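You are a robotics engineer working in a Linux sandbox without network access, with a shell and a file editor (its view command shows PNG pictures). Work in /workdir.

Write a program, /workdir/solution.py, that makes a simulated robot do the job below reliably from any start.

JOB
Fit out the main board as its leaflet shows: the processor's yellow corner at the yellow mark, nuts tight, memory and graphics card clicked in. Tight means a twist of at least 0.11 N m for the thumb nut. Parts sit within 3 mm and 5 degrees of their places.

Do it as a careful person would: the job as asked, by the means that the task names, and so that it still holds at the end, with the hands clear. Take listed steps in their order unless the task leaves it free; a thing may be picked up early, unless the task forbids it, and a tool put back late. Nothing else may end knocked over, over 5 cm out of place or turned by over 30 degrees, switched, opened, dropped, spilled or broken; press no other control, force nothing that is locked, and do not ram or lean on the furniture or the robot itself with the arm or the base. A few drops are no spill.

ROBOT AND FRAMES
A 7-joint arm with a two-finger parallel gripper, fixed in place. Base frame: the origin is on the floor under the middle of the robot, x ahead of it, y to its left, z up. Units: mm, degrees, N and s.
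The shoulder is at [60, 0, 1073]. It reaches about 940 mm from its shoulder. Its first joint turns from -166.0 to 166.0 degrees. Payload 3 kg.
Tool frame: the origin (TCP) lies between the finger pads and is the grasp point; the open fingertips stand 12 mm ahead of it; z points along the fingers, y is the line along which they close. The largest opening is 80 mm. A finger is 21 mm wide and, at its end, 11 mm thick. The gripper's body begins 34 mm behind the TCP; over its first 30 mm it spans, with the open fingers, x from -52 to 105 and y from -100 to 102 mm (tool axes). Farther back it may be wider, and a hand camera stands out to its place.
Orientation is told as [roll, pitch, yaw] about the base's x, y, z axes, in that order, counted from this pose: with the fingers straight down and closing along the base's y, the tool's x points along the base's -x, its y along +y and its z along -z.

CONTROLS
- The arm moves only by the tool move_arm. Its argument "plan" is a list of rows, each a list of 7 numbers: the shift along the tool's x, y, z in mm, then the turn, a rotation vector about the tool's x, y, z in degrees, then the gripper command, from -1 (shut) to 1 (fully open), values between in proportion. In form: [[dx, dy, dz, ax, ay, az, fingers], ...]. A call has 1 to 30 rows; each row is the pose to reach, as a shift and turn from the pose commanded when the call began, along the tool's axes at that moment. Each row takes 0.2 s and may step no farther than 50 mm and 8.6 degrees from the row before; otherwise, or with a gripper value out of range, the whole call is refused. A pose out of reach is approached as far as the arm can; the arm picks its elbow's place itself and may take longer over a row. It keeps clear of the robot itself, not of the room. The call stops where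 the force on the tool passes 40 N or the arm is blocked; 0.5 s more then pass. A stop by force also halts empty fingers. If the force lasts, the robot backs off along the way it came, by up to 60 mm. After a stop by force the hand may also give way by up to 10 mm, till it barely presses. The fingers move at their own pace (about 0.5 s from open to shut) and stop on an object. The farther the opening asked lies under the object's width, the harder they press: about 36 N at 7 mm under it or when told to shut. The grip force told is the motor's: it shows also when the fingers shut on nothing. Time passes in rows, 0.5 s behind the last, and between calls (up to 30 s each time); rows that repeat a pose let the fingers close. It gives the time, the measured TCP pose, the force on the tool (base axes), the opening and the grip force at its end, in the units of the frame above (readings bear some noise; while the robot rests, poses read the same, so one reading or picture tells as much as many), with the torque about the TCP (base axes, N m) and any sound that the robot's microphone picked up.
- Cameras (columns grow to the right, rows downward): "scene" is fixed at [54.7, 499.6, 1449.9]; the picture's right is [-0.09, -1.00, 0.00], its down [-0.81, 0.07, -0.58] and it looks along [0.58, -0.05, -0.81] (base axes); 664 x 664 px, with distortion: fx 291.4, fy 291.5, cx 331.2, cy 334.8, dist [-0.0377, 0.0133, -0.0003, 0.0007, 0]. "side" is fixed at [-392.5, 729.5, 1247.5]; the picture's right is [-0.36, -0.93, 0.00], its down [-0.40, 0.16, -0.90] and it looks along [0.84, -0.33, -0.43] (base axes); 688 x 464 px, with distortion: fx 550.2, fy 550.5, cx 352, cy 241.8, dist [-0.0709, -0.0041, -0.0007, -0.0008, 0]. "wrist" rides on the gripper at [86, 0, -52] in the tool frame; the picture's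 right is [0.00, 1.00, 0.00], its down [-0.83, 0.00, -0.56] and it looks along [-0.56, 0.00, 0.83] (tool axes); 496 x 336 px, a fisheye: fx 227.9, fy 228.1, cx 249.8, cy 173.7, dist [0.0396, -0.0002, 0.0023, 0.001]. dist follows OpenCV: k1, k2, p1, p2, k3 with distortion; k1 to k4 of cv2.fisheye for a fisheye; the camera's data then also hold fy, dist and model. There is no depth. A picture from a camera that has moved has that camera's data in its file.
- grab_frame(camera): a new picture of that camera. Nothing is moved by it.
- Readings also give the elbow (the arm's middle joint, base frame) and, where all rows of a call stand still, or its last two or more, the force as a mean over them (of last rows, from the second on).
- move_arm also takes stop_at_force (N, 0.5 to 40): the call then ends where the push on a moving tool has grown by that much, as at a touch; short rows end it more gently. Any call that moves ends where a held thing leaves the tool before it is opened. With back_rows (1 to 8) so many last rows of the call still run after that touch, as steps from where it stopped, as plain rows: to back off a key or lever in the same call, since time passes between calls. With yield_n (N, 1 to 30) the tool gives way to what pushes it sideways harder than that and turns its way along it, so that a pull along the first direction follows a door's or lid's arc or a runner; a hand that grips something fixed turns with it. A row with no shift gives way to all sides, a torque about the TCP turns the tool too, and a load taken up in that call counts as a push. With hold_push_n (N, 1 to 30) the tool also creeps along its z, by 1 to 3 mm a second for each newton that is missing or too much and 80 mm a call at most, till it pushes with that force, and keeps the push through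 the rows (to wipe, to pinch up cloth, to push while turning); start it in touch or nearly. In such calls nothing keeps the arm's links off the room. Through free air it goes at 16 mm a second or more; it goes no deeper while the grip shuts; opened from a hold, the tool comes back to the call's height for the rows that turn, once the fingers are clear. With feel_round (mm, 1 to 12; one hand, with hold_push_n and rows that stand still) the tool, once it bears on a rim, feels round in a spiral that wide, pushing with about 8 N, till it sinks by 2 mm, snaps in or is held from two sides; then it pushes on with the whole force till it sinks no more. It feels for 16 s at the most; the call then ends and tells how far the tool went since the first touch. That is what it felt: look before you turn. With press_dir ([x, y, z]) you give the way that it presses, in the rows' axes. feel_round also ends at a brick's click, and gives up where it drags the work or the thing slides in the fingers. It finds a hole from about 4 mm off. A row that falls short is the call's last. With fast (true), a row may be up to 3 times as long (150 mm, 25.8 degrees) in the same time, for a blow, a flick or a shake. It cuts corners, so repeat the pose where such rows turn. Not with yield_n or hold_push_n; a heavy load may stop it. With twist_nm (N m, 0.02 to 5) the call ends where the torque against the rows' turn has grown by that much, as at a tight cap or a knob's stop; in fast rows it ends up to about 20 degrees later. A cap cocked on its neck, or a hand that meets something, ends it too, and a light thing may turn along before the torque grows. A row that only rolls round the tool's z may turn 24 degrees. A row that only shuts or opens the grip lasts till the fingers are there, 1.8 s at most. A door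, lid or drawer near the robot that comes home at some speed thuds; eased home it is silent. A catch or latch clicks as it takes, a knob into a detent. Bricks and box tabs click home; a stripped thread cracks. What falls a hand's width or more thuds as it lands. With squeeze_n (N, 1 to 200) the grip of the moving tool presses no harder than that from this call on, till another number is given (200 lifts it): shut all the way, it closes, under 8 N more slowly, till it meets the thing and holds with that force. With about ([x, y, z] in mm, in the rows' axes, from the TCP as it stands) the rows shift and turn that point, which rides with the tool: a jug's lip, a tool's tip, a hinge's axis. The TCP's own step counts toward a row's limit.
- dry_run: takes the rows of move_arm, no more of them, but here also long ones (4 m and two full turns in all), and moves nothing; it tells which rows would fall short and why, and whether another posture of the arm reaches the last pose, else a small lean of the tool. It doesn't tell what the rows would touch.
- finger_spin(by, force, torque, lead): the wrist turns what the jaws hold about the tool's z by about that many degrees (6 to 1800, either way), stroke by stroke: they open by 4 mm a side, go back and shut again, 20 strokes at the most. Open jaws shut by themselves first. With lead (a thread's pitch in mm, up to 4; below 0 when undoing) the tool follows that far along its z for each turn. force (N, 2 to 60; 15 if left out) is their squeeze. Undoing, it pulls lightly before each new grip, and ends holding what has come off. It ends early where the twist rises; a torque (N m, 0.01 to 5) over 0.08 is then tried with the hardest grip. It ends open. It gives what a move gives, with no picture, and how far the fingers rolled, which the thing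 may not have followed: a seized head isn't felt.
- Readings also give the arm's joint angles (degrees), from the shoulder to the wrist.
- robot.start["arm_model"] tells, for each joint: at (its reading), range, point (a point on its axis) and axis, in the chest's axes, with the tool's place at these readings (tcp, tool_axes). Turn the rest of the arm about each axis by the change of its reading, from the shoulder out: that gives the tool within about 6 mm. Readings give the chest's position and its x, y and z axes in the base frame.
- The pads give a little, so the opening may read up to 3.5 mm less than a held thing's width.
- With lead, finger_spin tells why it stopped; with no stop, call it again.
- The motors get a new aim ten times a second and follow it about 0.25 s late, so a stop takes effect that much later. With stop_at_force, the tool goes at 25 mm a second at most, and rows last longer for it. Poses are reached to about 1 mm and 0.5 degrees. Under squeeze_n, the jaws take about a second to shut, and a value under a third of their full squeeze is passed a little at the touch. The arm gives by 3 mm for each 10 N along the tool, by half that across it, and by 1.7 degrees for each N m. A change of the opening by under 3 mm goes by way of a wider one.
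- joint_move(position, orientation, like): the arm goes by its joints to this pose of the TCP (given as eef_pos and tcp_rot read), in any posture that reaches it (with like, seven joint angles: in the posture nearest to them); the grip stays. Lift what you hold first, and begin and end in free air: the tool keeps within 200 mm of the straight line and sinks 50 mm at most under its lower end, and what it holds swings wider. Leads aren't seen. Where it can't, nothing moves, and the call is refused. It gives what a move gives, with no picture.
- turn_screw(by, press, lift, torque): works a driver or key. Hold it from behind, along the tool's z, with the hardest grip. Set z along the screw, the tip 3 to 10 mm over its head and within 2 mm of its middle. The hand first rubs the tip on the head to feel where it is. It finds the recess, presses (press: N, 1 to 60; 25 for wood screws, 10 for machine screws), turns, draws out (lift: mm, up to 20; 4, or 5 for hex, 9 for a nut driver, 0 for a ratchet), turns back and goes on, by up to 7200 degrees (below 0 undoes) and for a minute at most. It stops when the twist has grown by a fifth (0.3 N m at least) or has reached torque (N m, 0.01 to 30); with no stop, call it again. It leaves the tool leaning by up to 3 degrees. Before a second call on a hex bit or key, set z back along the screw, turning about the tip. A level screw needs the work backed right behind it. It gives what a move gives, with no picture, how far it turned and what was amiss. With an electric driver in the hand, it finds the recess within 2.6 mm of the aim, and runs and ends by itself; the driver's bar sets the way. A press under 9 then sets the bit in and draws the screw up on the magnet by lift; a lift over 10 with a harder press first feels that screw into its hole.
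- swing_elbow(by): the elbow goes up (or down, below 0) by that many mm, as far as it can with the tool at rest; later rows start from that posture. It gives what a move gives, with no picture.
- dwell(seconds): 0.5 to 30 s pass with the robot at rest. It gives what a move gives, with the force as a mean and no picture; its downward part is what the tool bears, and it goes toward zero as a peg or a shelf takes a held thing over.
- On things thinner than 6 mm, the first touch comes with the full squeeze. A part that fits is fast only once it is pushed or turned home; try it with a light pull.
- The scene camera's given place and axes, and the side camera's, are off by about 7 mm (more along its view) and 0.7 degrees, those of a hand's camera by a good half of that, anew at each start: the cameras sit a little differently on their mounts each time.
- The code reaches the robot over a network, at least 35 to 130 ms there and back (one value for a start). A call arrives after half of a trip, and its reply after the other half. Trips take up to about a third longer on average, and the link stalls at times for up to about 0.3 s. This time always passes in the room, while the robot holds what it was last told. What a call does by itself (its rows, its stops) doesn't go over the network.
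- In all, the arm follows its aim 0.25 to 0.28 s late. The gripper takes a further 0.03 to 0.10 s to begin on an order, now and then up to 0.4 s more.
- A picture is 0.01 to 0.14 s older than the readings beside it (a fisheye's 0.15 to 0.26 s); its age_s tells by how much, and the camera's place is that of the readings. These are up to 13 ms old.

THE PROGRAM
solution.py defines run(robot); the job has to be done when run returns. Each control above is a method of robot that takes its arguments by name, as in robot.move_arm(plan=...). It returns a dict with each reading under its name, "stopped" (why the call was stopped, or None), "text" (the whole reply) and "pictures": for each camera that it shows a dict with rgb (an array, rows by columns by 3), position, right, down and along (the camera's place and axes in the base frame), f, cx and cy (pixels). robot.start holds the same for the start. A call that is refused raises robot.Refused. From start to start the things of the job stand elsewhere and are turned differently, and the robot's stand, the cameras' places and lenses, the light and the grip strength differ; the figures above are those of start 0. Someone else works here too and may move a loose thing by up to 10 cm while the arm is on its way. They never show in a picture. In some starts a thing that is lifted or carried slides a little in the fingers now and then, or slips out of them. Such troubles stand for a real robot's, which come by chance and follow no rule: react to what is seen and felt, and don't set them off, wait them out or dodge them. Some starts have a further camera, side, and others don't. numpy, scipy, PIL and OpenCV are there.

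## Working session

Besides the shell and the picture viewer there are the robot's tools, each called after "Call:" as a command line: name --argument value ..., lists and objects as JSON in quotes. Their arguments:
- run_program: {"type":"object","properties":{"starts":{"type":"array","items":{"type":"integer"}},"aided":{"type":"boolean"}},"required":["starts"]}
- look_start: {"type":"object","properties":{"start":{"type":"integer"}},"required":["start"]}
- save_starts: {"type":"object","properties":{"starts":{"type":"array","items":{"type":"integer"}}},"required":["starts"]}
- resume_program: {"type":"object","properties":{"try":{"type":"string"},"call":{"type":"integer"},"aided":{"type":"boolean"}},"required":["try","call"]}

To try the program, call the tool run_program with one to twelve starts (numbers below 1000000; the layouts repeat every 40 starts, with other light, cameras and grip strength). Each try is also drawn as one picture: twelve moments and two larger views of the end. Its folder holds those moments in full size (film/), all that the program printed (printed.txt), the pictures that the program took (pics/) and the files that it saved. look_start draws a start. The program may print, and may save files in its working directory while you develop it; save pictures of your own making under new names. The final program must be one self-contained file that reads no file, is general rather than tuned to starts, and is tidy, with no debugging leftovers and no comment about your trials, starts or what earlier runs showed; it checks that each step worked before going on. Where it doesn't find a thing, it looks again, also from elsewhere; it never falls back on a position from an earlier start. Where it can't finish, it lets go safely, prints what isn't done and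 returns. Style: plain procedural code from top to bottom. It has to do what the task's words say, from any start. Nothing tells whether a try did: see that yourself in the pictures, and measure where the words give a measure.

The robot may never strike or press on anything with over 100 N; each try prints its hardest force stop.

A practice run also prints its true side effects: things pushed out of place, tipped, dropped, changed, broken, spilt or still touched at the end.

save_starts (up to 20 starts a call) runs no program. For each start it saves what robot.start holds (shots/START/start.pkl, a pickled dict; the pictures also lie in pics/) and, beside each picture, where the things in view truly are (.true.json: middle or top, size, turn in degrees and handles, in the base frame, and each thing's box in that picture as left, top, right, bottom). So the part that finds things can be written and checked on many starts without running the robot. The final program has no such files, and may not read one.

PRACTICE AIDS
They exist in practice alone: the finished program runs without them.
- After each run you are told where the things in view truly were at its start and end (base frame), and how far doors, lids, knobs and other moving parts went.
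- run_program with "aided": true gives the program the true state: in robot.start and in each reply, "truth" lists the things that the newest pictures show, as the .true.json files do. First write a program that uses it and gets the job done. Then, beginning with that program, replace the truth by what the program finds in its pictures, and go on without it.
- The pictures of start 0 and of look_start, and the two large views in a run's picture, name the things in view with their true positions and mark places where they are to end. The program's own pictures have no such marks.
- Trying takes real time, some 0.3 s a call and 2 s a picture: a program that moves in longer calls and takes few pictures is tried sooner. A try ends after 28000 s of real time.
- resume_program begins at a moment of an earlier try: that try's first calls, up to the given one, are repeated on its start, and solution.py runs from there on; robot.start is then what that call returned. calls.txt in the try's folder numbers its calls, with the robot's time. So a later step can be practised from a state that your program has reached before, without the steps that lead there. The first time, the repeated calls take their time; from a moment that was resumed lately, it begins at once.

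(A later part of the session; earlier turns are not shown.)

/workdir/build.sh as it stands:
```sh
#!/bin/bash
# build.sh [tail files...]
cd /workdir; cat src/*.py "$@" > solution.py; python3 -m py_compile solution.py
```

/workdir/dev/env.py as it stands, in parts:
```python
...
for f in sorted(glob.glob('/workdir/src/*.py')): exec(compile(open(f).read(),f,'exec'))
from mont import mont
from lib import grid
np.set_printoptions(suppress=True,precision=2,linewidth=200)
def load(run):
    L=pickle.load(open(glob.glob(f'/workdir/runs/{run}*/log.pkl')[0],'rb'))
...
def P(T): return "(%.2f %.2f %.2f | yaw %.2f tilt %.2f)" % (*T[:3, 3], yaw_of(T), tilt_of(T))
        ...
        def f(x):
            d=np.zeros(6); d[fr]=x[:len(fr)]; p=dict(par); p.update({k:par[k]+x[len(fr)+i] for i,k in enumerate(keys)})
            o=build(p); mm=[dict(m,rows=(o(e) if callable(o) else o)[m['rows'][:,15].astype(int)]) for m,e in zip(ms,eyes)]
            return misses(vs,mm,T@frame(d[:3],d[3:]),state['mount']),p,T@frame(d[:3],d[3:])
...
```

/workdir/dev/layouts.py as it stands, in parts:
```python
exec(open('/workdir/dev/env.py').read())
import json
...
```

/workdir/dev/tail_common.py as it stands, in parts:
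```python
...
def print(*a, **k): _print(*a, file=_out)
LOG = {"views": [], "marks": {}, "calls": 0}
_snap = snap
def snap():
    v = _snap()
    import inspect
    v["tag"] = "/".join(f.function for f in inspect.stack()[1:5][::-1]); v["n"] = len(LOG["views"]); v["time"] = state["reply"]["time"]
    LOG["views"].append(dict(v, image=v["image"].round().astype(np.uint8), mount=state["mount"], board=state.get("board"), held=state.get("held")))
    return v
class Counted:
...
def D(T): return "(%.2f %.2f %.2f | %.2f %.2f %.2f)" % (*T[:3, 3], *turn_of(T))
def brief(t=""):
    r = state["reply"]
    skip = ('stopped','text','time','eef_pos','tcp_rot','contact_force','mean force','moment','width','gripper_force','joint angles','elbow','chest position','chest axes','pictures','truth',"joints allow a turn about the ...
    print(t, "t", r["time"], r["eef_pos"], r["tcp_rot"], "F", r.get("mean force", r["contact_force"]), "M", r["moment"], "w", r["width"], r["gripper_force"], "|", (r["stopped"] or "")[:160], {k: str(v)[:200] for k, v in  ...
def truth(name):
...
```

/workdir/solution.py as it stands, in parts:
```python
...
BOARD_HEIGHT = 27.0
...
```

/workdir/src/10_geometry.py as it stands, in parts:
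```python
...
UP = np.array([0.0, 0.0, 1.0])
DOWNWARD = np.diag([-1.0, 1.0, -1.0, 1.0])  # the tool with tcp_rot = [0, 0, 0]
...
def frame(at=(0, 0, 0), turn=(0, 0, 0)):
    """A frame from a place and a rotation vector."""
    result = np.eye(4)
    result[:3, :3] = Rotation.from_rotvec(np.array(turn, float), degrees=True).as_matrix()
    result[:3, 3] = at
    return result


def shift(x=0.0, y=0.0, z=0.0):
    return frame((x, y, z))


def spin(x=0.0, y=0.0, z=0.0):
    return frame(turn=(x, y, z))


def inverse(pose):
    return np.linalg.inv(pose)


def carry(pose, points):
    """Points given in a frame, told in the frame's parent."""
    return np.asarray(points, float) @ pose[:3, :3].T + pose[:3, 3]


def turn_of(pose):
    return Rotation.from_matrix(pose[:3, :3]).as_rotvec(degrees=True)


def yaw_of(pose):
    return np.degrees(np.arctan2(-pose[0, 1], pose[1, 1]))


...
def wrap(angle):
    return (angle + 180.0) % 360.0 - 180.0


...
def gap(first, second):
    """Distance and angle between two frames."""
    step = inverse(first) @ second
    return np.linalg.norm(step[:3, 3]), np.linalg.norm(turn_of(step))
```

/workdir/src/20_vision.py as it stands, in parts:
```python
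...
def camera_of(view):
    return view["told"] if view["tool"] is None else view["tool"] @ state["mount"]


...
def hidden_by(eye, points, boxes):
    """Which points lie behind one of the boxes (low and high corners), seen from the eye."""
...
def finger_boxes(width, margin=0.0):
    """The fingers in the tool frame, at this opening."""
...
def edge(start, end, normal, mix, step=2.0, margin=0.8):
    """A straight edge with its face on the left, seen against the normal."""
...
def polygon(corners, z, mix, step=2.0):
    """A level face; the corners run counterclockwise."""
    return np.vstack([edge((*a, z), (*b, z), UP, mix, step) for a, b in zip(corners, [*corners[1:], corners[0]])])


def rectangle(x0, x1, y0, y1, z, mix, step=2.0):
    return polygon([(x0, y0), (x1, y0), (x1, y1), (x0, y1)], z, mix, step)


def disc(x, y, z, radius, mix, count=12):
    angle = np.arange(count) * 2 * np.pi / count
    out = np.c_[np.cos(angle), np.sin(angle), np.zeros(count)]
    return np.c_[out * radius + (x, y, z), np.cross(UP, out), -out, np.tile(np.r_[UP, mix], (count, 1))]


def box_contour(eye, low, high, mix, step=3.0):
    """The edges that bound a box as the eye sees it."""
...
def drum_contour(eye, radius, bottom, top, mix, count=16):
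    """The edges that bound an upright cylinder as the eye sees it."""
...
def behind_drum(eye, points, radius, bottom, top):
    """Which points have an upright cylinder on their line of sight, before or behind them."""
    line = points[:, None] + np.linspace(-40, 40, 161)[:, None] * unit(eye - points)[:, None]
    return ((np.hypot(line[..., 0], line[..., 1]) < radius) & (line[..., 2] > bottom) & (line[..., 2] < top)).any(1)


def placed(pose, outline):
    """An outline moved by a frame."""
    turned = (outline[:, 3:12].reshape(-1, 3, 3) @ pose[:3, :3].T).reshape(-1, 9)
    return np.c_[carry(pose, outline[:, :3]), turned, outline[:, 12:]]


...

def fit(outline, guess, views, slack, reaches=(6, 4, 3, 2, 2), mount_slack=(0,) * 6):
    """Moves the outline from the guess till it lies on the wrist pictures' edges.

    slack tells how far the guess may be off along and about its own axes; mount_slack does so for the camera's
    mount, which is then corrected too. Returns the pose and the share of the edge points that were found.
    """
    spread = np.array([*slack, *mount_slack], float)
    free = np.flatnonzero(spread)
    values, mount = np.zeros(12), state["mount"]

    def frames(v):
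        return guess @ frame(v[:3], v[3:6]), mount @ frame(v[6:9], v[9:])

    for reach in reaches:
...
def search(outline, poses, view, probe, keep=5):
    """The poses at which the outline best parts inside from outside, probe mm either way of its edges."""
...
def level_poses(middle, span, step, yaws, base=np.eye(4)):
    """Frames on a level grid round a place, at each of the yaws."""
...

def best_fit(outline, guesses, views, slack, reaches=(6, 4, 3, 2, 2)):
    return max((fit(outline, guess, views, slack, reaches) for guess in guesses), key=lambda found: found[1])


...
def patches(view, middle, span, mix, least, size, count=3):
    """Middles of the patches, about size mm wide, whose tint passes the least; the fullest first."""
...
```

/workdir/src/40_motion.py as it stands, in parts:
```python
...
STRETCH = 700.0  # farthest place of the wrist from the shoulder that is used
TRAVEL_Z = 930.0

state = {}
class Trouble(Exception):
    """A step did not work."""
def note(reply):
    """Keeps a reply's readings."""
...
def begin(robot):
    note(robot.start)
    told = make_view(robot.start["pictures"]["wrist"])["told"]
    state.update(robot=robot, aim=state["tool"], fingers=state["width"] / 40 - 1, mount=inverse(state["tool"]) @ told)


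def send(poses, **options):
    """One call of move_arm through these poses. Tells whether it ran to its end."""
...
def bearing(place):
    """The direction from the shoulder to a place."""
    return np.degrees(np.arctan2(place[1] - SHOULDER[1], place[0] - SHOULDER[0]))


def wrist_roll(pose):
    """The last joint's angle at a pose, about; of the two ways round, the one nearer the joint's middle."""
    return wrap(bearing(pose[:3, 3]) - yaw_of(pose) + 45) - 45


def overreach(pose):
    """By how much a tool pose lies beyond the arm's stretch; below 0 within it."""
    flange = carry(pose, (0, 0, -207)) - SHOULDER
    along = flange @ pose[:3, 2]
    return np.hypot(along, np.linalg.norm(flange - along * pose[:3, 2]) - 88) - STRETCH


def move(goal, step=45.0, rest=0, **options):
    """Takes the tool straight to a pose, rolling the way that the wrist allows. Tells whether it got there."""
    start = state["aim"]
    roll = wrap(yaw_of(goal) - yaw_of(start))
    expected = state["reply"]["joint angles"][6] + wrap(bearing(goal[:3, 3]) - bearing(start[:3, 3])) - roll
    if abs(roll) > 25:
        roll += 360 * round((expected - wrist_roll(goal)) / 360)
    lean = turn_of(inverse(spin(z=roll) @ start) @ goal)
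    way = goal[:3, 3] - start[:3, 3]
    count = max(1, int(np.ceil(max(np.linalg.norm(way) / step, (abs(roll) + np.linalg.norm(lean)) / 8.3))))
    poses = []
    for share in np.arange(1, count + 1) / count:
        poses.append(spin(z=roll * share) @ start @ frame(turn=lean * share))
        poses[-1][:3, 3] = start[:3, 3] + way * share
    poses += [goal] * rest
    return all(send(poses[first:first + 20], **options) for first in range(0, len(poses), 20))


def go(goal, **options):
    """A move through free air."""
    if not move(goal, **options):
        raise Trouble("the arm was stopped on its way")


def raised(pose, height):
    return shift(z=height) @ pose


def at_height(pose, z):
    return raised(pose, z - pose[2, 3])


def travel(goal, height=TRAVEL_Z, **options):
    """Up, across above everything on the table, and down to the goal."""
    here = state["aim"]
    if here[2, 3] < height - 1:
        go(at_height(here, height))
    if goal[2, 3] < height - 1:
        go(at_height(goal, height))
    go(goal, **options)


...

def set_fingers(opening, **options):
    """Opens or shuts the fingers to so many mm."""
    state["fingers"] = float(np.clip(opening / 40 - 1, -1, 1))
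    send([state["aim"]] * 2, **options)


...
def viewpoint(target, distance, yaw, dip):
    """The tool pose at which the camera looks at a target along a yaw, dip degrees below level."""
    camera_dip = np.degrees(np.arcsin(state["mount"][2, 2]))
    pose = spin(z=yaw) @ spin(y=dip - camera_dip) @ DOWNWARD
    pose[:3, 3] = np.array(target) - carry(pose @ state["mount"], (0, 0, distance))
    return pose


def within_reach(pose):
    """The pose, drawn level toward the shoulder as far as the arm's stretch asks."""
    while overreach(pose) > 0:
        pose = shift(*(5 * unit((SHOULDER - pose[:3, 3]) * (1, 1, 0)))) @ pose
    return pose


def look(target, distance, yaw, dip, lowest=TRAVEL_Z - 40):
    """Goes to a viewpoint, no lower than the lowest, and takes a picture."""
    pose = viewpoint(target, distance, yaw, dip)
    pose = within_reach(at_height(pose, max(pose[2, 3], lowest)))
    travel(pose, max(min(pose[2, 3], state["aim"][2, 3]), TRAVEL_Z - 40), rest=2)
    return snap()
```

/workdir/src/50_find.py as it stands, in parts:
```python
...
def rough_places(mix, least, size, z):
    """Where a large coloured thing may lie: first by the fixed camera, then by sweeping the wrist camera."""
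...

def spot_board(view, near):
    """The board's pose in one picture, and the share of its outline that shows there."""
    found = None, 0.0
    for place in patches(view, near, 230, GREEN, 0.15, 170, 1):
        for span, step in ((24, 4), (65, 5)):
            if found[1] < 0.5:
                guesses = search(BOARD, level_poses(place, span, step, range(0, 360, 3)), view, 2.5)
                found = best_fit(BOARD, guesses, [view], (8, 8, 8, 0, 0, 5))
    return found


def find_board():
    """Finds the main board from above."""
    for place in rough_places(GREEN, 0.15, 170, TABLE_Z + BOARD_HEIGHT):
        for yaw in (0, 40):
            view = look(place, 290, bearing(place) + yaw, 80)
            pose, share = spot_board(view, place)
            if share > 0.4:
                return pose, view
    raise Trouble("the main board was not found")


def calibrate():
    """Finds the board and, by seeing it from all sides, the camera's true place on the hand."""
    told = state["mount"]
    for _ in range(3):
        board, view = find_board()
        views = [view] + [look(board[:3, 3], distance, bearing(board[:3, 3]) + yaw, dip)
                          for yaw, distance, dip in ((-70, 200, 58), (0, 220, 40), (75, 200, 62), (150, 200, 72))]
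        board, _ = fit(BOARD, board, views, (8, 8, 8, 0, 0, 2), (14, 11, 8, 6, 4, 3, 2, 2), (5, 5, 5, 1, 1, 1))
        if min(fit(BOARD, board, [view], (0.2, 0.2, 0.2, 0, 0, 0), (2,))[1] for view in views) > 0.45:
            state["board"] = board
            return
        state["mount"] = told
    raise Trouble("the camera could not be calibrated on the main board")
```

View /tmp/m.png

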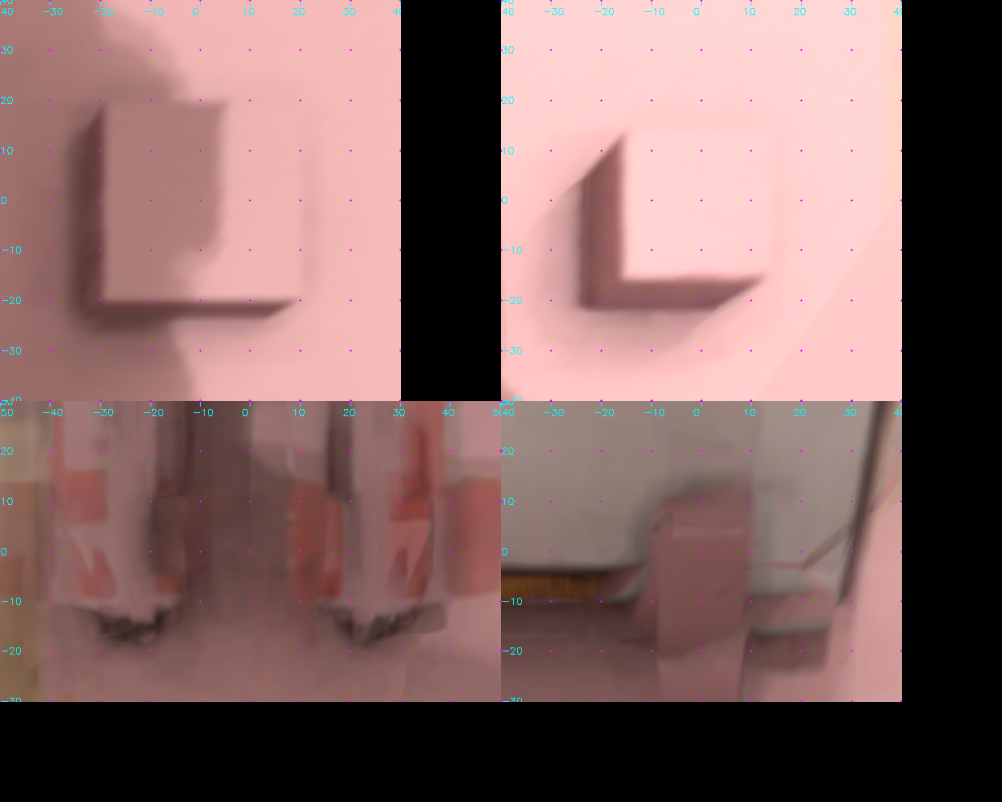

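```bash
cd /workdir && python3 - <<'E'
s=open('src/20_vision.py').read()
s=s.replace('''def fit(outline, guess, views, slack, reaches=(6, 4, 3, 2, 2), mount_slack=(0,) * 6):
    """Moves the outline from the guess till it lies on the wrist pictures' edges.

    slack tells how far the guess may be off along and about its own axes; mount_slack does so for the camera's
    mount, which is then corrected too. Returns the pose and the share of the edge points that were found.
    """''','''def fit(outline, guess, views, slack, reaches=(6, 4, 3, 2, 2), mount_slack=(0,) * 6, axes=np.eye(4)):
    """Moves the outline from the guess till it lies on the wrist pictures' edges.

    slack tells how far the guess may be off along and about the axes; mount_slack does so for the camera's
    mount, which is then corrected too. Returns the pose and the share of the edge points that were found.
    """
    pivot = frame(guess[:3, 3], turn_of(axes))''')
s=s.replace("return guess @ frame(v[:3], v[3:6]), mount","return pivot @ frame(v[:3], v[3:6]) @ inverse(pivot) @ guess, mount")
s=s.replace('''def best_fit(outline, guesses, views, slack, reaches=(6, 4, 3, 2, 2)):
    return max((fit(outline, guess, views, slack, reaches) for guess in guesses), key=lambda found: found[1])''','''def best_fit(outline, guesses, views, slack, **options):
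    return max((fit(outline, guess, views, slack, **options) for guess in guesses), key=lambda found: found[1])''')
open('src/20_vision.py','w').write(s)
E
cat > src/30_models.py <<'E'


# ---------------------------------------------------------------- the things' shapes (mm)

BRIGHT, DARK = (0.4, 0.3, 0.3), (-0.4, -0.3, -0.3)
NOT_GREEN, GREEN = (1, 0, 0), (-0.7, 1, -0.3)
YELLOW, RED, BLUE, PINK = (0.6, 0.4, -1), (1, -0.7, -0.3), (-1, 0.3, 0.7), (0.9, -1.5, 0.6)
GOLD, SILVER = (0.35, 0.2, -1), (-0.2, 0.4, 0.8)

TABLE_Z = 740.0


def block_of(x, y, half_x, half_y, bottom, top):
    """A box as its low and high corners."""
    return np.array([x - half_x, y - half_y, bottom], float), np.array([x + half_x, y + half_y, top], float)


# Main board: origin in the middle of its green face, x toward the port block, y toward the graphics slot.
BOARD_Z = TABLE_Z + 27.4
STUDS = [(-39, -63), (39, 15), (39, -63), (-39, 15)]
SLOTS_X = (-69, 69)


def board_outline():
    guide = np.vstack([edge((23.55, 12, 5.9), (23.55, 23.55, 5.9), UP, NOT_GREEN),
                       edge((23.55, 23.55, 5.9), (12, 23.55, 5.9), UP, NOT_GREEN),
                       edge((20.3, 20.3, 5.9), (20.3, 12, 5.9), UP, BRIGHT),
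                       edge((12, 20.3, 5.9), (20.3, 20.3, 5.9), UP, BRIGHT)])
    return np.vstack([
        polygon([(-35.1, -49.5), (-25.3, -58.9), (-25.3, -49.5)], 0.2, YELLOW),
        disc(0, 36, 3.9, 9.6, NOT_GREEN, 24),
        rectangle(-36.9, 60.9, 61.4, 70.5, 10.45, NOT_GREEN, 4),
        rectangle(-50, 50, -89.35, -86.75, 10.8, BRIGHT, 8),
        *[placed(shift(0, -24) @ spin(z=yaw), guide) for yaw in (0, 90, 180, 270)],
        *[disc(x, -80.9, 5.45, 2.5, BRIGHT, 6) for x in range(-27, 28, 9)],
        *[disc(x, y, 10.75, 5.3, NOT_GREEN) for x, y in STUDS],
        *[disc(x, y, 1.75, 2.3, YELLOW, 6) for x in (-96, 96) for y in (-96, 96)],
        *[rectangle(x - 4.3, x + 4.3, -96.85, -87.95, 13.1, RED) for x in SLOTS_X],
        *[rectangle(x - 4.3, x + 4.3, 39.9, 48.85, 13.1, NOT_GREEN) for x in SLOTS_X]])


BOARD = board_outline()
BOARD_BOXES = [block_of(0, 0, 112.5, 112.5, -27, -0.5), block_of(95.5, -29, 8.5, 59, 0, 19.5),
               block_of(-94.5, -42.5, 5.5, 26.5, 0, 12), block_of(0, -92.5, 50, 5.5, 0, 10),
               block_of(10, 91, 60, 5.5, 0, 11.7), block_of(12, 66, 48, 4, 0, 9.5),
               *[block_of(x, -24, 4, 72, 0, 8) for x in SLOTS_X]]

# Parts holder: origin in the middle of its pink face, y away from the robot.
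HOLDER_Z = TABLE_Z + 9
HOLDER = np.vstack([placed(spin(z=yaw), edge((15 - half, -other, 0), (half - 15, -other, 0), UP, PINK, 6))
                    for yaw, half, other in ((0, 122.4, 160), (90, 160, 122.4), (180, 122.4, 160), (270, 160, 122.4))])
PEDESTAL = (59.3, -120.3)
HOLDER_BOXES = [block_of(0, 0, 122.5, 160, -9, 0), block_of(*PEDESTAL, 15, 15, 0, 9), block_of(45, 0, 20, 20, 0, 6),
                *[block_of(x, -128, 2, 2, 0, 8) for x in (7, -30, -67, -104)],
                *[block_of(x, y, 10, 10, 0, 15) for x in (-98.5, -49) for y in (-52, 42)],
                *[block_of(x, y, 10, 4, 0, 25) for x in (-52, 50) for y in (94, 141)]]


# The parts have their origins in their middles, and their axes as they lie on the board.

def processor_outline(eye):
    return np.vstack([polygon([(-18.2, -18.2), (-3.3, -18.2), (-18.2, -3.3)], 2.6, YELLOW, 1.5),
                      rectangle(-19.3, 19.3, -19.3, 19.3, 2.0, SILVER, 3)])


def cooler_outline(eye):
    arm = np.vstack([disc(55.2, 0, -6.55, 2.65, DARK, 8), np.roll(disc(55.2, 0, -6.55, 7.45, SILVER, 14), 3, 0)[:7],
                     edge((38, -7.45, -6.55), (55, -7.45, -6.55), UP, SILVER, 3),
                     edge((55, 7.45, -6.55), (38, 7.45, -6.55), UP, SILVER, 3)])
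    arms = np.vstack([placed(spin(z=yaw), arm) for yaw in (45, 135, 225, 315)])
    side = np.vstack([edge((22.05, -16, 9.5), (22.05, 16, 9.5), UP, BLUE, 4), disc(17.5, 17.5, 9.9, 1.7, NOT_GREEN, 6)])
    return np.vstack([arms[~hidden_by(eye, arms[:, :3], [block_of(0, 0, 25, 25, -6, 9)])],
                      *[placed(spin(z=yaw), side) for yaw in (0, 90, 180, 270)],
                      *[disc(x, 0, 12.3, 8.15, NOT_GREEN, 20) for x in (-10.5, 10.5)],
                      *[disc(x, 0, 12.3, 2.65, DARK, 8) for x in (-10.5, 10.5)]])


def nut_outline(eye):
    head, neck = drum_contour(eye, 7.9, 1.1, 13, GOLD, 24), drum_contour(eye, 5.05, -12.8, 1.1, GOLD)
    return np.vstack([head[~behind_drum(eye, head[:, :3], 5.5, -13, -1)],
                      neck[~behind_drum(eye, neck[:, :3], 8.5, 0.5, 13)]])


def memory_outline(eye):
    corners = [(3.25, -42, 20.5), (3.25, 61.2, 20.5), (-3.25, 61.2, 20.5), (-3.25, -42, 20.5)]
    return np.vstack([box_contour(eye, (-3.2, -61.2, 15.5), (3.2, -42.2, 20.5), RED, 2),
                      *[edge(a, b, UP, SILVER, step) for a, b, step in zip(corners, corners[1:], (4, 1.5, 4))]])


def card_outline(eye):
    stripes = [polygon([(x, -27), (x + 5.3, -27), (x + 24.7, 33.9), (x + 19.4, 33.9)], 0, BLUE, 6)
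               for x in (-70.15, -60.1, -50.05)]
    plate = np.vstack([*stripes, rectangle(-82.8, 80.7, -41, 46.9, 0, BRIGHT, 8)])
    corners = [(84, 18.7, 47), (-86.2, 18.7, 47), (-86.2, -18.2, 47), (84, -18.2, 47)]
    return np.vstack([placed(shift(y=-18.5) @ spin(x=90), plate),
                      *[edge(a, b, UP, DARK, 4) for a, b in zip(corners, corners[1:])]])


# For each part: its outline and boxes; the coloured spot that gives it away (place, mix, least tint, size);
# the ways it rests (turn, height of its middle, step between the yaws tried); how far a resting pose may be off;
# and the width that the fingers hold.
PARTS = {
    "processor": {
        "outline": processor_outline, "boxes": [block_of(0, 0, 20, 20, -2, 2)],
        "spot": ((-13.2, -13.2, 2.6), GOLD, 0.1, 10), "rests": [(spin(), 7, 6)],
        "slack": (5, 5, 5, 1, 1, 5), "width": 40},
    "water block": {
        "outline": cooler_outline,
        "boxes": [block_of(0, 0, 25, 25, -12, 10),
                  *[block_of(x * k, y * k, 7, 7, -9, -7) for x in (-1, 1) for y in (-1, 1) for k in (30, 39)]],
        "spot": ((0, 0, 10), BLUE, 0.12, 44), "rests": [(spin(), 16, 6)],
        "slack": (6, 6, 6, 6, 6, 6), "width": 50},
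    "thumb nut": {
        "outline": nut_outline, "boxes": [block_of(0, 0, 7, 7, 1, 13), block_of(0, 0, 4.5, 4.5, -13, 1)],
        "spot": ((0, 0, 3), GOLD, 0.12, 20),
        "rests": [(spin(), 13, 360), (spin(x=180), 13, 360), (spin(x=90), 8, 20)],
        "slack": (4, 4, 0.5, 0.5, 0.5, 10), "width": 15},
    "memory stick": {
        "outline": memory_outline, "boxes": [block_of(0, 0, 3.3, 66.5, -20.5, 20.5)],
        "spot": ((0, -51.7, 20), PINK, 0.62, 14), "rests": [(spin(), 20.5, 2)],
        "slack": (4, 4, 1.5, 0.3, 0.3, 4), "width": 7},
    "graphics card": {
        "outline": card_outline, "boxes": [block_of(0, 0, 86, 18.5, -56, 47), block_of(85, 0, 1, 18.5, 47, 56)],
        "spot": ((-47, -18.5, 4), BLUE, 0.12, 34), "rests": [(spin(), 56, 4)],
        "slack": (8, 8, 2, 2, 1, 5), "width": 37},
}

# The leaflet's steps: each part and its place on the board.
STEPS = [("processor", shift(0, -24, 5.4)),
         ("water block", shift(0, -24, 19.4)),
         *[("thumb nut", shift(x, y, 25.9)) for x, y in STUDS],
         *[("memory stick", shift(x, -24, 23.5)) for x in SLOTS_X],
         ("graphics card", shift(12, 80.5, 58.5))]
E
cat > src/35_room.py <<'E'


# ---------------------------------------------------------------- keeping clear of things

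def box_points(boxes, step):
    """Points that fill the boxes."""
    grids = [np.meshgrid(*[np.linspace(a, b, int(np.ceil((b - a) / step)) + 1) for a, b in zip(low, high)])
             for low, high in boxes]
    return np.vstack([np.stack(grid, -1).reshape(-1, 3) for grid in grids])


HAND_BOXES = [block_of(0, 0, 26, 102, -46, -34), block_of(0, 0, 32, 102, -110, -46), block_of(0, 0, 50, 50, -220, -110),
              block_of(70, 0, 44, 15, -90, -42), block_of(-41, 0, 11, 15, -90, -44)]
HAND_POINTS = box_points(HAND_BOXES, 14)


def hand_points(opening):
    """Points of the hand, and of what it holds, in the tool frame."""
    points = [HAND_POINTS, box_points(finger_boxes(opening), 6)]
    if state["held"]:
        points.append(carry(state["held"]["pose"], box_points(PARTS[state["held"]["kind"]]["boxes"], 10)))
    return np.vstack(points)


def fitted_things():
    return [(state["board"] @ place, PARTS[kind]["boxes"]) for kind, place in state["fitted"]]


def obstacles(but=None):
    """The known things as frames with their boxes."""
    things = [(np.eye(4), [block_of(0, 0, 2000, 2000, TABLE_Z - 200, TABLE_Z)])]
    things += [(state[name], boxes) for name, boxes in (("board", BOARD_BOXES), ("holder", HOLDER_BOXES)) if name in state]
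    things += [(part["pose"], PARTS[part["kind"]]["boxes"]) for part in state["loose"] if part is not but]
    return things + fitted_things()


def clearance(points, things):
    """The least distance from the points to the things, up to 30 mm."""
    least = 30.0
    for pose, boxes in things:
        local = carry(inverse(pose), points)
        low, high = np.min([box[0] for box in boxes], 0) - least, np.max([box[1] for box in boxes], 0) + least
        local = local[((local > low) & (local < high)).all(1)]
        for low, high in boxes if len(local) else ():
            beyond = np.maximum(low - local, local - high)
            least = min(least, (np.linalg.norm(np.maximum(beyond, 0), axis=1) + np.minimum(beyond.max(1), 0)).min())
    return least


def room_along(poses, opening, things):
    points = hand_points(opening)
    return clearance(np.vstack([carry(pose, points) for pose in poses]), things)


def lowest_point(pose, boxes):
    return carry(pose, box_points(boxes, 1000))[:, 2].min()


def ground_under(place):
    """The height of the holder's or the table's face at a place."""
    local = carry(inverse(state["holder"]), place)
    return HOLDER_Z if abs(local[0]) < 122.5 and abs(local[1]) < 160 else TABLE_Z
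E
python3 - <<'E'
s=open('/workdir/src/40_motion.py').read()
s=s.replace('''TRAVEL_Z = 930.0
''','''CLEAR_Z = 830.0  # low things that the job does not use end under this height
''')
s=s.replace('''mount=inverse(state["tool"]) @ told)
''','''mount=inverse(state["tool"]) @ told,
                 loose=[], fitted=[], held=None, surveyed=False)
''')
a=s.index('def move(goal'); b=s.index('def go(goal')
s=s[:a]+'''def path(start, goal, step):
    """Poses on the straight way between two poses, rolling the way that the wrist allows."""
    roll = wrap(yaw_of(goal) - yaw_of(start))
    expected = state["reply"]["joint angles"][6] + wrap(bearing(goal[:3, 3]) - bearing(start[:3, 3])) - roll
    if abs(roll) > 25:
        roll += 360 * round((expected - wrist_roll(goal)) / 360)
    lean = turn_of(inverse(spin(z=roll) @ start) @ goal)
    way = goal[:3, 3] - start[:3, 3]
    count = max(1, int(np.ceil(max(np.linalg.norm(way) / step, (abs(roll) + np.linalg.norm(lean)) / 8.3))))
    poses = []
    for share in np.arange(1, count + 1) / count:
        poses.append(spin(z=roll * share) @ start @ frame(turn=lean * share))
        poses[-1][:3, 3] = start[:3, 3] + way * share
    return poses


def follow(poses, **options):
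    """Takes the tool through the poses. Tells whether it got to the last."""
    return all(send(poses[first:first + 20], **options) for first in range(0, len(poses), 20))


def move(goal, step=45.0, rest=0, **options):
    return follow(path(state["aim"], goal, step) + [goal] * rest, **options)


'''+s[b:]
a=s.index('def travel('); b=s.index('def set_fingers(')
s=s[:a]+'''def travel(goal, rest=2):
    """Up, across above the things on the way, and down to the goal."""
    start, points, things = state["aim"], hand_points(state["width"]), obstacles()
    floor = CLEAR_Z if state["surveyed"] else CLEAR_Z + 50
    for rise in range(0, 200, 15):
        ends = [raised(pose, max(floor + rise - carry(pose, points)[:, 2].min(), 0)) for pose in (start, goal)]
        across = path(*ends, 45)
        if room_along(path(*ends, 25), state["width"], things) > 14:
            break
    if not follow(path(start, ends[0], 30) + across + path(ends[1], goal, 30) + [goal] * rest):
        raise Trouble("the arm was stopped on its way")


def settle(goal, within=0.4):
    """Brings the tool exactly to a nearby pose: small strokes work the joints' friction off."""
    if gap(state["aim"], goal)[0] > 20 or gap(state["aim"], goal)[1] > 8:
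        go(goal, step=20)
    for _ in range(5):
        if not send([raised(goal, 0.2 * (row % 2)) for row in range(7)]):
            raise Trouble("the arm was stopped on its way")
        error = state["tool"][:3, 3] - goal[:3, 3]
        turn_error = turn_of(inverse(goal) @ state["tool"])
        if np.linalg.norm(error * (1, 1, 0.6)) < within and np.linalg.norm(turn_error) < within:
            return
        state["aim"] = shift(*(0.6 * error)) @ state["aim"] @ frame(turn=0.6 * turn_error)


'''+s[b:]
a=s.index('def look(')
s=s[:a]+'''def look(target, distance, yaw, dip):
    """Goes to a viewpoint, no lower than is safe, and takes a picture."""
    pose, points, things = within_reach(viewpoint(target, distance, yaw, dip)), hand_points(state["width"]), obstacles()
    floor = CLEAR_Z if state["surveyed"] else CLEAR_Z + 50
    while carry(pose, points)[:, 2].min() < floor or clearance(carry(pose, points), things) < 15:
        pose = within_reach(raised(pose, 5))
    travel(pose)
    return snap()
'''
open('/workdir/src/40_motion.py','w').write(s)
s=open('/workdir/src/50_find.py').read()
s=s.replace("TABLE_Z + BOARD_HEIGHT","BOARD_Z")
s=s.replace('''def spot_board(view, near):''','''def board_in_sight(eye):
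    """The board's outline, less what the fitted parts and the held one hide."""
    things = fitted_things()
    if state["held"]:
        things.append((state["tool"] @ state["held"]["pose"], PARTS[state["held"]["kind"]]["boxes"]))
    rows = BOARD
    for pose, boxes in things:
        to_part = inverse(pose) @ state["board"]
        rows = rows[~hidden_by(carry(to_part, eye), carry(to_part, rows[:, :3]), boxes)]
    return rows


def spot_board(view, near):''')
s=s.replace("found = best_fit(BOARD, guesses, [view], (8, 8, 8, 0, 0, 5))","found = best_fit(board_in_sight, guesses, [view], (8, 8, 8, 0, 0, 5))")
s+='''

def see_board(view):
    """Brings the board's pose up to date from a picture. Tells whether it lay about where it was before."""
    board, share = fit(board_in_sight, state["board"], [view], (3, 3, 0.1, 0, 0, 1), (8, 5, 3, 2, 2))
    debug("board", D(inverse(state["board"]) @ board), round(share, 2))
    if share > 0.4:
        state["board"] = board
    return share > 0.4


def check_board():
    """Looks at the board from above, and searches for it if it has been moved."""
    place = state["board"][:3, 3]
    if not see_board(look(place, 240, bearing(place), 70)):
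        state["board"] = at_height(find_board()[0], place[2])
        place = state["board"][:3, 3]
        if not see_board(look(place, 220, bearing(place) + 60, 65)):
            raise Trouble("the main board was not found")


def find_holder():
    """Finds the parts holder from above; returns the picture."""
    for place in rough_places(PINK, 0.2, 240, HOLDER_Z):
        for turn in (0, -50):
            view = look(place, 330, bearing(place) + turn, 75)
            for middle in patches(view, place, 250, PINK, 0.2, 240, 1):
                yaws = bearing(middle) - 90 + np.arange(-60, 61, 2)
                guesses = search(HOLDER, level_poses(middle, 70, 5, yaws), view, 4)
                holder, share = best_fit(HOLDER, guesses, [view], (8, 8, 0.1, 0, 0, 4))
                debug("holder", P(holder), round(share, 2))
                if share > 0.35:
                    state["holder"] = holder
                    return view
    raise Trouble("the parts holder was not found")


def sightings(kind, views, middle, span, count):
    """The poses, with their shares, at which parts of a kind show round a place; the last view gives the hints."""
    part, view = PARTS[kind], views[-1]
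    spot, mix, least, size = part["spot"]
    eye = camera_of(view)[:3, 3]
    found = []
    for patch in patches(view, middle, span, mix, least, size, count):
        guesses = []
        for turn, height, yaw_step in part["rests"]:
            rest = turn @ shift(*-np.array(spot))
            rise = height + carry(turn, spot)[2]
            places = [eye + (patch - eye) * (z + rise - eye[2]) / (patch[2] - eye[2]) for z in (HOLDER_Z, TABLE_Z)]
            place = places[ground_under(places[0]) == TABLE_Z]
            poses = level_poses(place, 0.4 * size, max(size / 12, 2), range(0, 360, yaw_step), rest)
            guesses += search(part["outline"], poses, view, 1.5, 1 if len(part["rests"]) > 1 else 3)
        found.append(best_fit(part["outline"], guesses, views, part["slack"]))
    return sorted(found, key=lambda sighting: -sighting[1])


def remember(kind, pose, share):
    """Notes a loose part, unless it is a fitted one or known better already."""
    known = [part for part in state["loose"] if part["kind"] == kind]
    same = [part for part in known if gap(part["pose"], pose)[0] < 14]
    fitted = [state["board"] @ place for other, place in state["fitted"] if other == kind]
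    if share < 0.45 or any(gap(place, pose)[0] < 14 for place in fitted):
        return
    if not same:
        state["loose"].append({"kind": kind, "pose": pose, "share": share})
    elif share > same[0]["share"]:
        same[0].update(pose=pose, share=share)


def forget(part):
    state["loose"] = [other for other in state["loose"] if other is not part]


def wanted(kind):
    """How many parts of a kind are still to be fitted."""
    return sum(other == kind for other, _ in STEPS) - sum(other == kind for other, _ in state["fitted"])


def survey(needed=None):
    """Looks the holder and its surroundings over for the loose parts, from more places while some are missing."""
    state["surveyed"], state["loose"] = False, []
    view = find_holder()
    spots = [(-90, -80, 40), (40, -60, -50), (-120, 40, -40), (150, 100, 30), (200, -100, 0), (-250, -100, 0),
             (0, 200, 0), (400, 0, 0)]
    kinds = [kind for kind in PARTS if wanted(kind)]
    middle = carry(state["holder"], (0, 0, 20))
    for index, (x, y, turn) in enumerate(spots):
        for kind in kinds:
            for pose, share in sightings(kind, [view], middle, 270, wanted(kind) + 4):
                remember(kind, pose, share)
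        sure = [part["kind"] for part in state["loose"] if part["share"] > 0.55]
        if index >= 2 and all(sure.count(kind) >= wanted(kind) for kind in ([needed] if needed else kinds)):
            break
        middle = carry(state["holder"], (x, y, 20))
        view = look(middle, 230, bearing(middle) + turn, 66)
    ranked = sorted(state["loose"], key=lambda part: -part["share"])
    debug("survey", *["\\n   %s %s %.2f" % (p["kind"], P(p["pose"]), p["share"]) for p in ranked])
    state["loose"] = [part for kind in kinds for part in [p for p in ranked if p["kind"] == kind][:wanted(kind)]]
    state["surveyed"] = True
'''
s=s.replace('''        if min(fit(BOARD, board, [view]''','''        debug("calibrated", P(board), state["mount"][:3, 3])
        if min(fit(BOARD, board, [view]''')
open('/workdir/src/50_find.py','w').write(s)
E
cat > src/60_handle.py <<'E'


# ---------------------------------------------------------------- picking up

def grip(x, y, z, yaw, pitch=0.0):
    """The tool in a part's frame: its fingertips' middle at a place, its fingers pointing down the part's z."""
    return shift(x, y, z) @ spin(z=yaw) @ spin(y=pitch) @ DOWNWARD @ shift(z=-12)


def backed(pose, distance):
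    return pose @ shift(z=-distance)


def strain(pose):
    """A cost for tool poses at or beyond the arm's limits."""
    return 10 * max(overreach(pose), 0) + 3 * max(abs(wrist_roll(pose) + 45) - 150, 0)


def grips(kind, pose):
    """The ways to hold a part, each with a cost."""
    if kind == "processor":
        return [(0, grip(0, 0, -1.5, yaw)) for yaw in (0, 90, 180, 270)]
    if kind == "water block":
        return [(abs(pitch) / 3, grip(0, 0, -3 + abs(pitch) / 4, yaw, pitch))
                for yaw in (0, 90, 180, 270) for pitch in (0, -15, 15)]
    if kind == "thumb nut":
        return [(abs(pitch) / 2, shift(z=13) @ spin(z=yaw) @ spin(y=pitch) @ DOWNWARD @ shift(z=-5 + abs(pitch) / 8))
                for yaw in range(0, 360, 15) for pitch in (0, -15, -30)]
    if kind == "memory stick":
        return [(cost, grip(0, 0, 5, yaw)) for cost, yaw in ((0, 90), (20, 270))]
    return [(cost, grip(x, 0, 24, yaw)) for cost, x, yaw in ((0, -8, 0), (20, 8, 180))]


def seats(kind, place, holding):
    """The part's possible frames on the board, the handiest for this grip first."""
    yaws = {"water block": (0, 180), "thumb nut": range(0, 360, 10)}.get(kind, (0,))
    tools = {yaw: state["board"] @ place @ spin(z=yaw) @ holding for yaw in yaws}
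    return [place @ spin(z=yaw) for yaw in sorted(yaws, key=lambda y: strain(tools[y]) + abs(wrist_roll(tools[y]) + 30) / 30)]


def plan_grasp(part, place):
    """The best grip for a loose part: its cost, the tool in the part's frame, and the opening on the way in."""
    kind, pose, things = part["kind"], part["pose"], obstacles(but=part)
    opening = PARTS[kind]["width"] + 12
    ranked = []
    for cost, holding in grips(kind, pose):
        tool = pose @ holding
        cost += strain(tool) + strain(backed(tool, 45)) + abs(wrist_roll(tool) + 20) / 30
        ranked.append((cost + strain(state["board"] @ seats(kind, place, holding)[0] @ holding), holding))
    best = np.inf, None
    for cost, holding in sorted(ranked, key=lambda option: option[0]):
        if cost < best[0]:
            room = room_along([backed(pose @ holding, back) for back in (0, 12, 30)], opening, things)
            best = min(best, (cost + 4 * max(7 - room, 0) + 60 * max(0.3 - room, 0), holding), key=lambda o: o[0])
    return (*best, opening)


def see_again(part, views):
    """Brings a loose part's pose up to date from close pictures. Tells by how much it changed."""
    kind, before = part["kind"], part["pose"]
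    spot = carry(before, PARTS[kind]["spot"][0])
    found = [fit(PARTS[kind]["outline"], before, views, PARTS[kind]["slack"], (8, 5, 3, 2, 2))]
    if found[0][1] < 0.65 or len(PARTS[kind]["rests"]) > 1:
        found += [(pose, share - 0.03) for pose, share in sightings(kind, views, spot, 20, 1)]
    pose, share = max(found, key=lambda sighting: sighting[1])
    debug("see", kind, P(pose), [round(f[1], 2) for f in found])
    if share < 0.45:
        forget(part)
        raise Trouble(f"the {kind} is no longer where it was seen")
    part.update(pose=pose, share=share)
    return gap(before, pose)


def see_held(view, slack=3.0):
    """Brings the held part's pose in the hand up to date from a picture."""
    held, tool = state["held"], view["tool"]
    outline, guess = PARTS[held["kind"]]["outline"], view["tool"] @ held["pose"]
    pose, share = fit(outline, guess, [view], (slack, 0.7, slack, 0.7, slack, 0.7), (10, 6, 4, 3, 2, 2), axes=tool)
    debug("held", D(inverse(tool) @ pose @ inverse(held["pose"])), round(share, 2))
    if share < 0.45:
        raise Trouble(f"the {held['kind']} is not seen in the hand")
    held["pose"] = inverse(tool) @ pose


def holds():
    """Tells whether the fingers stand as wide as the held part is."""
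    return abs(state["width"] + 1 - PARTS[state["held"]["kind"]]["width"]) < 3


def pick_up(kind, place):
    """Takes a loose part of this kind and lifts it clear."""
    if not any(part["kind"] == kind for part in state["loose"]):
        survey(kind)
    parts = [part for part in state["loose"] if part["kind"] == kind]
    if not parts:
        raise Trouble(f"no {kind} was found")
    part = min(parts, key=lambda part: plan_grasp(part, place)[0])
    _, holding, opening = plan_grasp(part, place)
    middle, yaw = part["pose"][:3, 3], yaw_of(part["pose"] @ holding)
    side = -60 if wrap(yaw - bearing(middle)) > 0 else 60
    views = [look(middle, 150, yaw + side, 52)]
    see_again(part, views)
    for _ in range(3):
        cost, holding, opening = plan_grasp(part, place)
        debug("grasp", kind, round(cost), D(holding))
        if cost > 150:
            raise Trouble(f"the {kind} cannot be reached where it lies")
        set_fingers(opening)
        travel(backed(part["pose"] @ holding, 45))
        views.append(snap())
        if np.less(see_again(part, views), (4, 8)).all():
            break
    tool = part["pose"] @ holding
    settle(backed(tool, 28), 1.0)
    if not move(backed(tool, 1), step=4, stop_at_force=6):
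        go(backed(tool, 45))
        raise Trouble(f"the fingers met something on their way to the {kind}")
    settle(tool, 0.5)
    set_fingers(0)
    forget(part)
    state["held"] = {"kind": kind, "pose": inverse(state["tool"]) @ part["pose"], "from": state["tool"]}
    brief("shut")
    if not holds():
        let_go()
        raise Trouble(f"the fingers missed the {kind}")
    go(raised(state["aim"], 35), step=6, rest=2)
    see_held(snap())


def let_go(distance=45):
    """Opens the fingers a little and draws them back."""
    state["held"] = None
    set_fingers(min(state["width"] + 10, 80))
    go(backed(state["aim"], distance), step=15, rest=2)


# ---------------------------------------------------------------- fitting

# For each part: the height over its seat from which it is aimed, and the height under which it has gone in.
ENTRY = {"processor": (5.5, 1.4), "water block": (15, 4), "thumb nut": (13.5, 9.2),
         "memory stick": (12, 3.5), "graphics card": (12, 6)}


def over(seat, height):
    """The tool's pose with the held part so high over its seat."""
    return raised(state["board"] @ seat, height) @ inverse(state["held"]["pose"])


def offset_from(seat):
    """The held part's frame, told from its seat."""
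    return inverse(state["board"] @ seat) @ state["tool"] @ state["held"]["pose"]


def aim_at(seat, height):
    """Holds the part exactly over its seat, by pictures that show both."""
    for _ in range(4):
        settle(over(seat, height), 0.3)
        view = snap()
        see_held(view, 1.0)
        if not see_board(view):
            raise Trouble("the main board is no longer where it was seen")
        debug("aim", D(offset_from(seat)))
        if np.linalg.norm(offset_from(seat)[:2, 3]) < 0.35:
            return


def set_in(place):
    """Carries the held part to its place and lowers it in. Returns the seat that it took."""
    kind = state["held"]["kind"]
    aim_height, inside = ENTRY[kind]
    for _ in range(3):
        seat = seats(kind, place, inverse(state["held"]["pose"]))[0]
        travel(over(seat, aim_height + 30))
        view = snap()
        see_held(view)
        if see_board(view):
            break
        check_board()
    for attempt in range(5):
        aim_at(seat, aim_height)
        move(over(seat, -3), step=1.2, stop_at_force=4)
        brief("down " + D(offset_from(seat)))
        if offset_from(seat)[2, 3] > inside:
            send([state["aim"]] * 6, hold_push_n=4, press_dir=list(map(float, -state["aim"][2, :3])))
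            brief("lean " + D(offset_from(seat)))
        if offset_from(seat)[2, 3] > inside and attempt:
            send([state["aim"]] * 3, hold_push_n=7, feel_round=1.5, press_dir=list(map(float, -state["aim"][2, :3])))
            brief("feel " + D(offset_from(seat)))
        if offset_from(seat)[2, 3] <= inside:
            return seat
        go(raised(state["aim"], aim_height - offset_from(seat)[2, 3]), step=3)
    raise Trouble(f"the {kind} does not go in")


def press_home(seat):
    """Pushes the held part down till its latch clicks."""
    for force in (12, 20, 28, 36):
        send([state["aim"]] * 8, hold_push_n=force)
        brief("press " + D(offset_from(seat)))


def tighten(seat):
    """Spins the nut down its stud till it is tight."""
    for _ in range(4):
        reply = note(state["robot"].finger_spin(by=1440, lead=1.0, force=20, torque=0.2))
        state["aim"], state["fingers"] = state["tool"], state["width"] / 40 - 1
        brief("spin " + D(offset_from(seat)))
        if reply["stopped"]:
            return


def install(kind, place):
    pick_up(kind, place)
    seat = set_in(place)
    if kind == "thumb nut":
        tighten(seat)
    elif kind in ("memory stick", "graphics card"):
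        press_home(seat)
    let_go()
    view = snap()
    see_board(view)
    pose, share = fit(PARTS[kind]["outline"], state["board"] @ seat, [view], (2, 2, 2, 1, 1, 1))
    debug("RESULT", kind, D(inverse(state["board"] @ seat) @ pose), round(share, 2))
    state["fitted"].append((kind, seat))
E
python3 - <<'E'
s=open('/workdir/dev/tail_common.py').read()
s=s.replace('LOG = {"views"','debug = print\nLOG = {"views"',1)
s=s.replace('''dict(v, image=v["image"].round().astype(np.uint8), mount=state["mount"], board=state.get("board"), held=state.get("held"))''','''dict(v, image=None, mount=state["mount"], board=state.get("board"), holder=state.get("holder"), held=dict(state["held"]) if state["held"] else None, fitted=list(state["fitted"]))''')
s=s.replace('''    return v
class''','''    print("  #%d t=%.0f"%(v["n"],v["time"]))
    return v
class''')
s=s.replace("""'truth',""","""'truth','stopped in row',""").replace("if k not in skip}","if k not in skip and not k.startswith('stopped')}").replace('''r["time"], r["eef_pos"], r["tcp_rot"], "F"''','''r["time"], "F"''').replace('''[:160]''','''[:100]''')
open('/workdir/dev/tail_common.py','w').write(s)
s=open('/workdir/dev/env.py').read()
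s=s.replace("from mont import mont","from mont import mont\ndebug=brief=print\ndef D(T): return '(%.2f %.2f %.2f | %.2f %.2f %.2f)' % (*T[:3, 3], *turn_of(T))\nstate.update(loose=[],fitted=[],held=None)")
s+='''
def at(v): state.update(mount=v['mount'],board=v['board'],holder=v.get('holder'),held=v.get('held'),fitted=v.get('fitted',[]),tool=v['tool']); return v
'''
open('/workdir/dev/env.py','w').write(s)
E
cat > dev/t_all.py <<'E'
def trial(robot):
    begin(Counted(robot)); t0=time.time()
    calibrate(); survey()
    for kind,place in STEPS:
        print("=====",kind,"real",round(time.time()-t0)); install(kind,place)
    check_board(); print("real",round(time.time()-t0))
E
./build.sh dev/tail_common.py dev/t_all.py
```

```text
(no output)
```

Call:
run_program --starts '[33]'

```text
start 33: the program ran to its end; ended at 1190 s after 260 calls; force stops 0; side effects: none; picture: runs/016_start33/film.png
truly, at the start (base frame, mm): main board middle [563.0, 262.0, 765.0], turned 1.0 degrees; processor middle [308.0, 386.0, 760.0], turned -47.0 degrees; water block middle [385.0, 479.0, 767.0], turned -47.0 degrees; thumb nut middle [203.0, 462.0, 762.0], turned 62.0 degrees; thumb nut middle [182.0, 575.0, 753.0], turned 45.0 degrees; thumb nut middle [234.0, 433.0, 762.0], turned 48.0 degrees; thumb nut middle [257.0, 459.0, 762.0], turned 51.0 degrees; memory stick middle [283.0, 580.0, 769.0], turned -47.0 degrees; memory stick middle [317.0, 544.0, 769.0], turned -47.0 degrees; graphics card middle [439.0, 593.0, 805.0], turned -47.0 degrees; keycap middle [626.0, 57.0, 746.0], turned -50.0 degrees; keycap middle [665.0, 95.0, 746.0], turned -39.0 degrees; keycap middle [663.0, 20.0, 746.0], turned -42.0 degrees; keycap middle [702.0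, 59.0, 746.0], turned -45.0 degrees; keycap middle [704.0, 134.0, 746.0], turned -50.0 degrees; keycap middle [741.0, 98.0, 746.0], turned -42.0 degrees
truly, at the end (base frame, mm): main board middle [562.0, 262.0, 765.0], turned 0.0 degrees; processor middle [563.0, 238.0, 773.0], turned 0.0 degrees; water block middle [562.0, 237.0, 787.0], turned 0.0 degrees; thumb nut middle [601.0, 277.0, 794.0], turned 39.0 degrees; thumb nut middle [134.0, 551.0, 753.0], turned 46.0 degrees; thumb nut middle [524.0, 199.0, 794.0], turned -23.0 degrees; thumb nut middle [602.0, 199.0, 794.0], turned -28.0 degrees; memory stick middle [283.0, 580.0, 769.0], turned -47.0 degrees; memory stick middle [317.0, 544.0, 769.0], turned -47.0 degrees; graphics card middle [439.0, 593.0, 805.0], turned -47.0 degrees; arcade stick case middle [73.0, 723.0, 786.0], turned -45.0 degrees; parts holder middle [354.0, 512.0, 759.0], turned -47.0 degrees; glue stick middle [396.0, 771.0, 788.0], turned -45.0 degrees; cotton bud pot middle [453.0, 849.0, 787.0], turned -45.0 degrees; shaft sleeve middle [69.0, 946.0, 765.0], turned -45.0 degrees
EXC                                      ~~~~~~~^^^^^^^^^^^^
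  File "solution.py", line 1091, in install
    pick_up(kind, place)
    ~~~~~~~^^^^^^^^^^^^^
  File "solution.py", line 1003, in pick_up
    raise Trouble(f"the fingers missed the {kind}")
<run_path>.Trouble: the fingers missed the thumb nut
```

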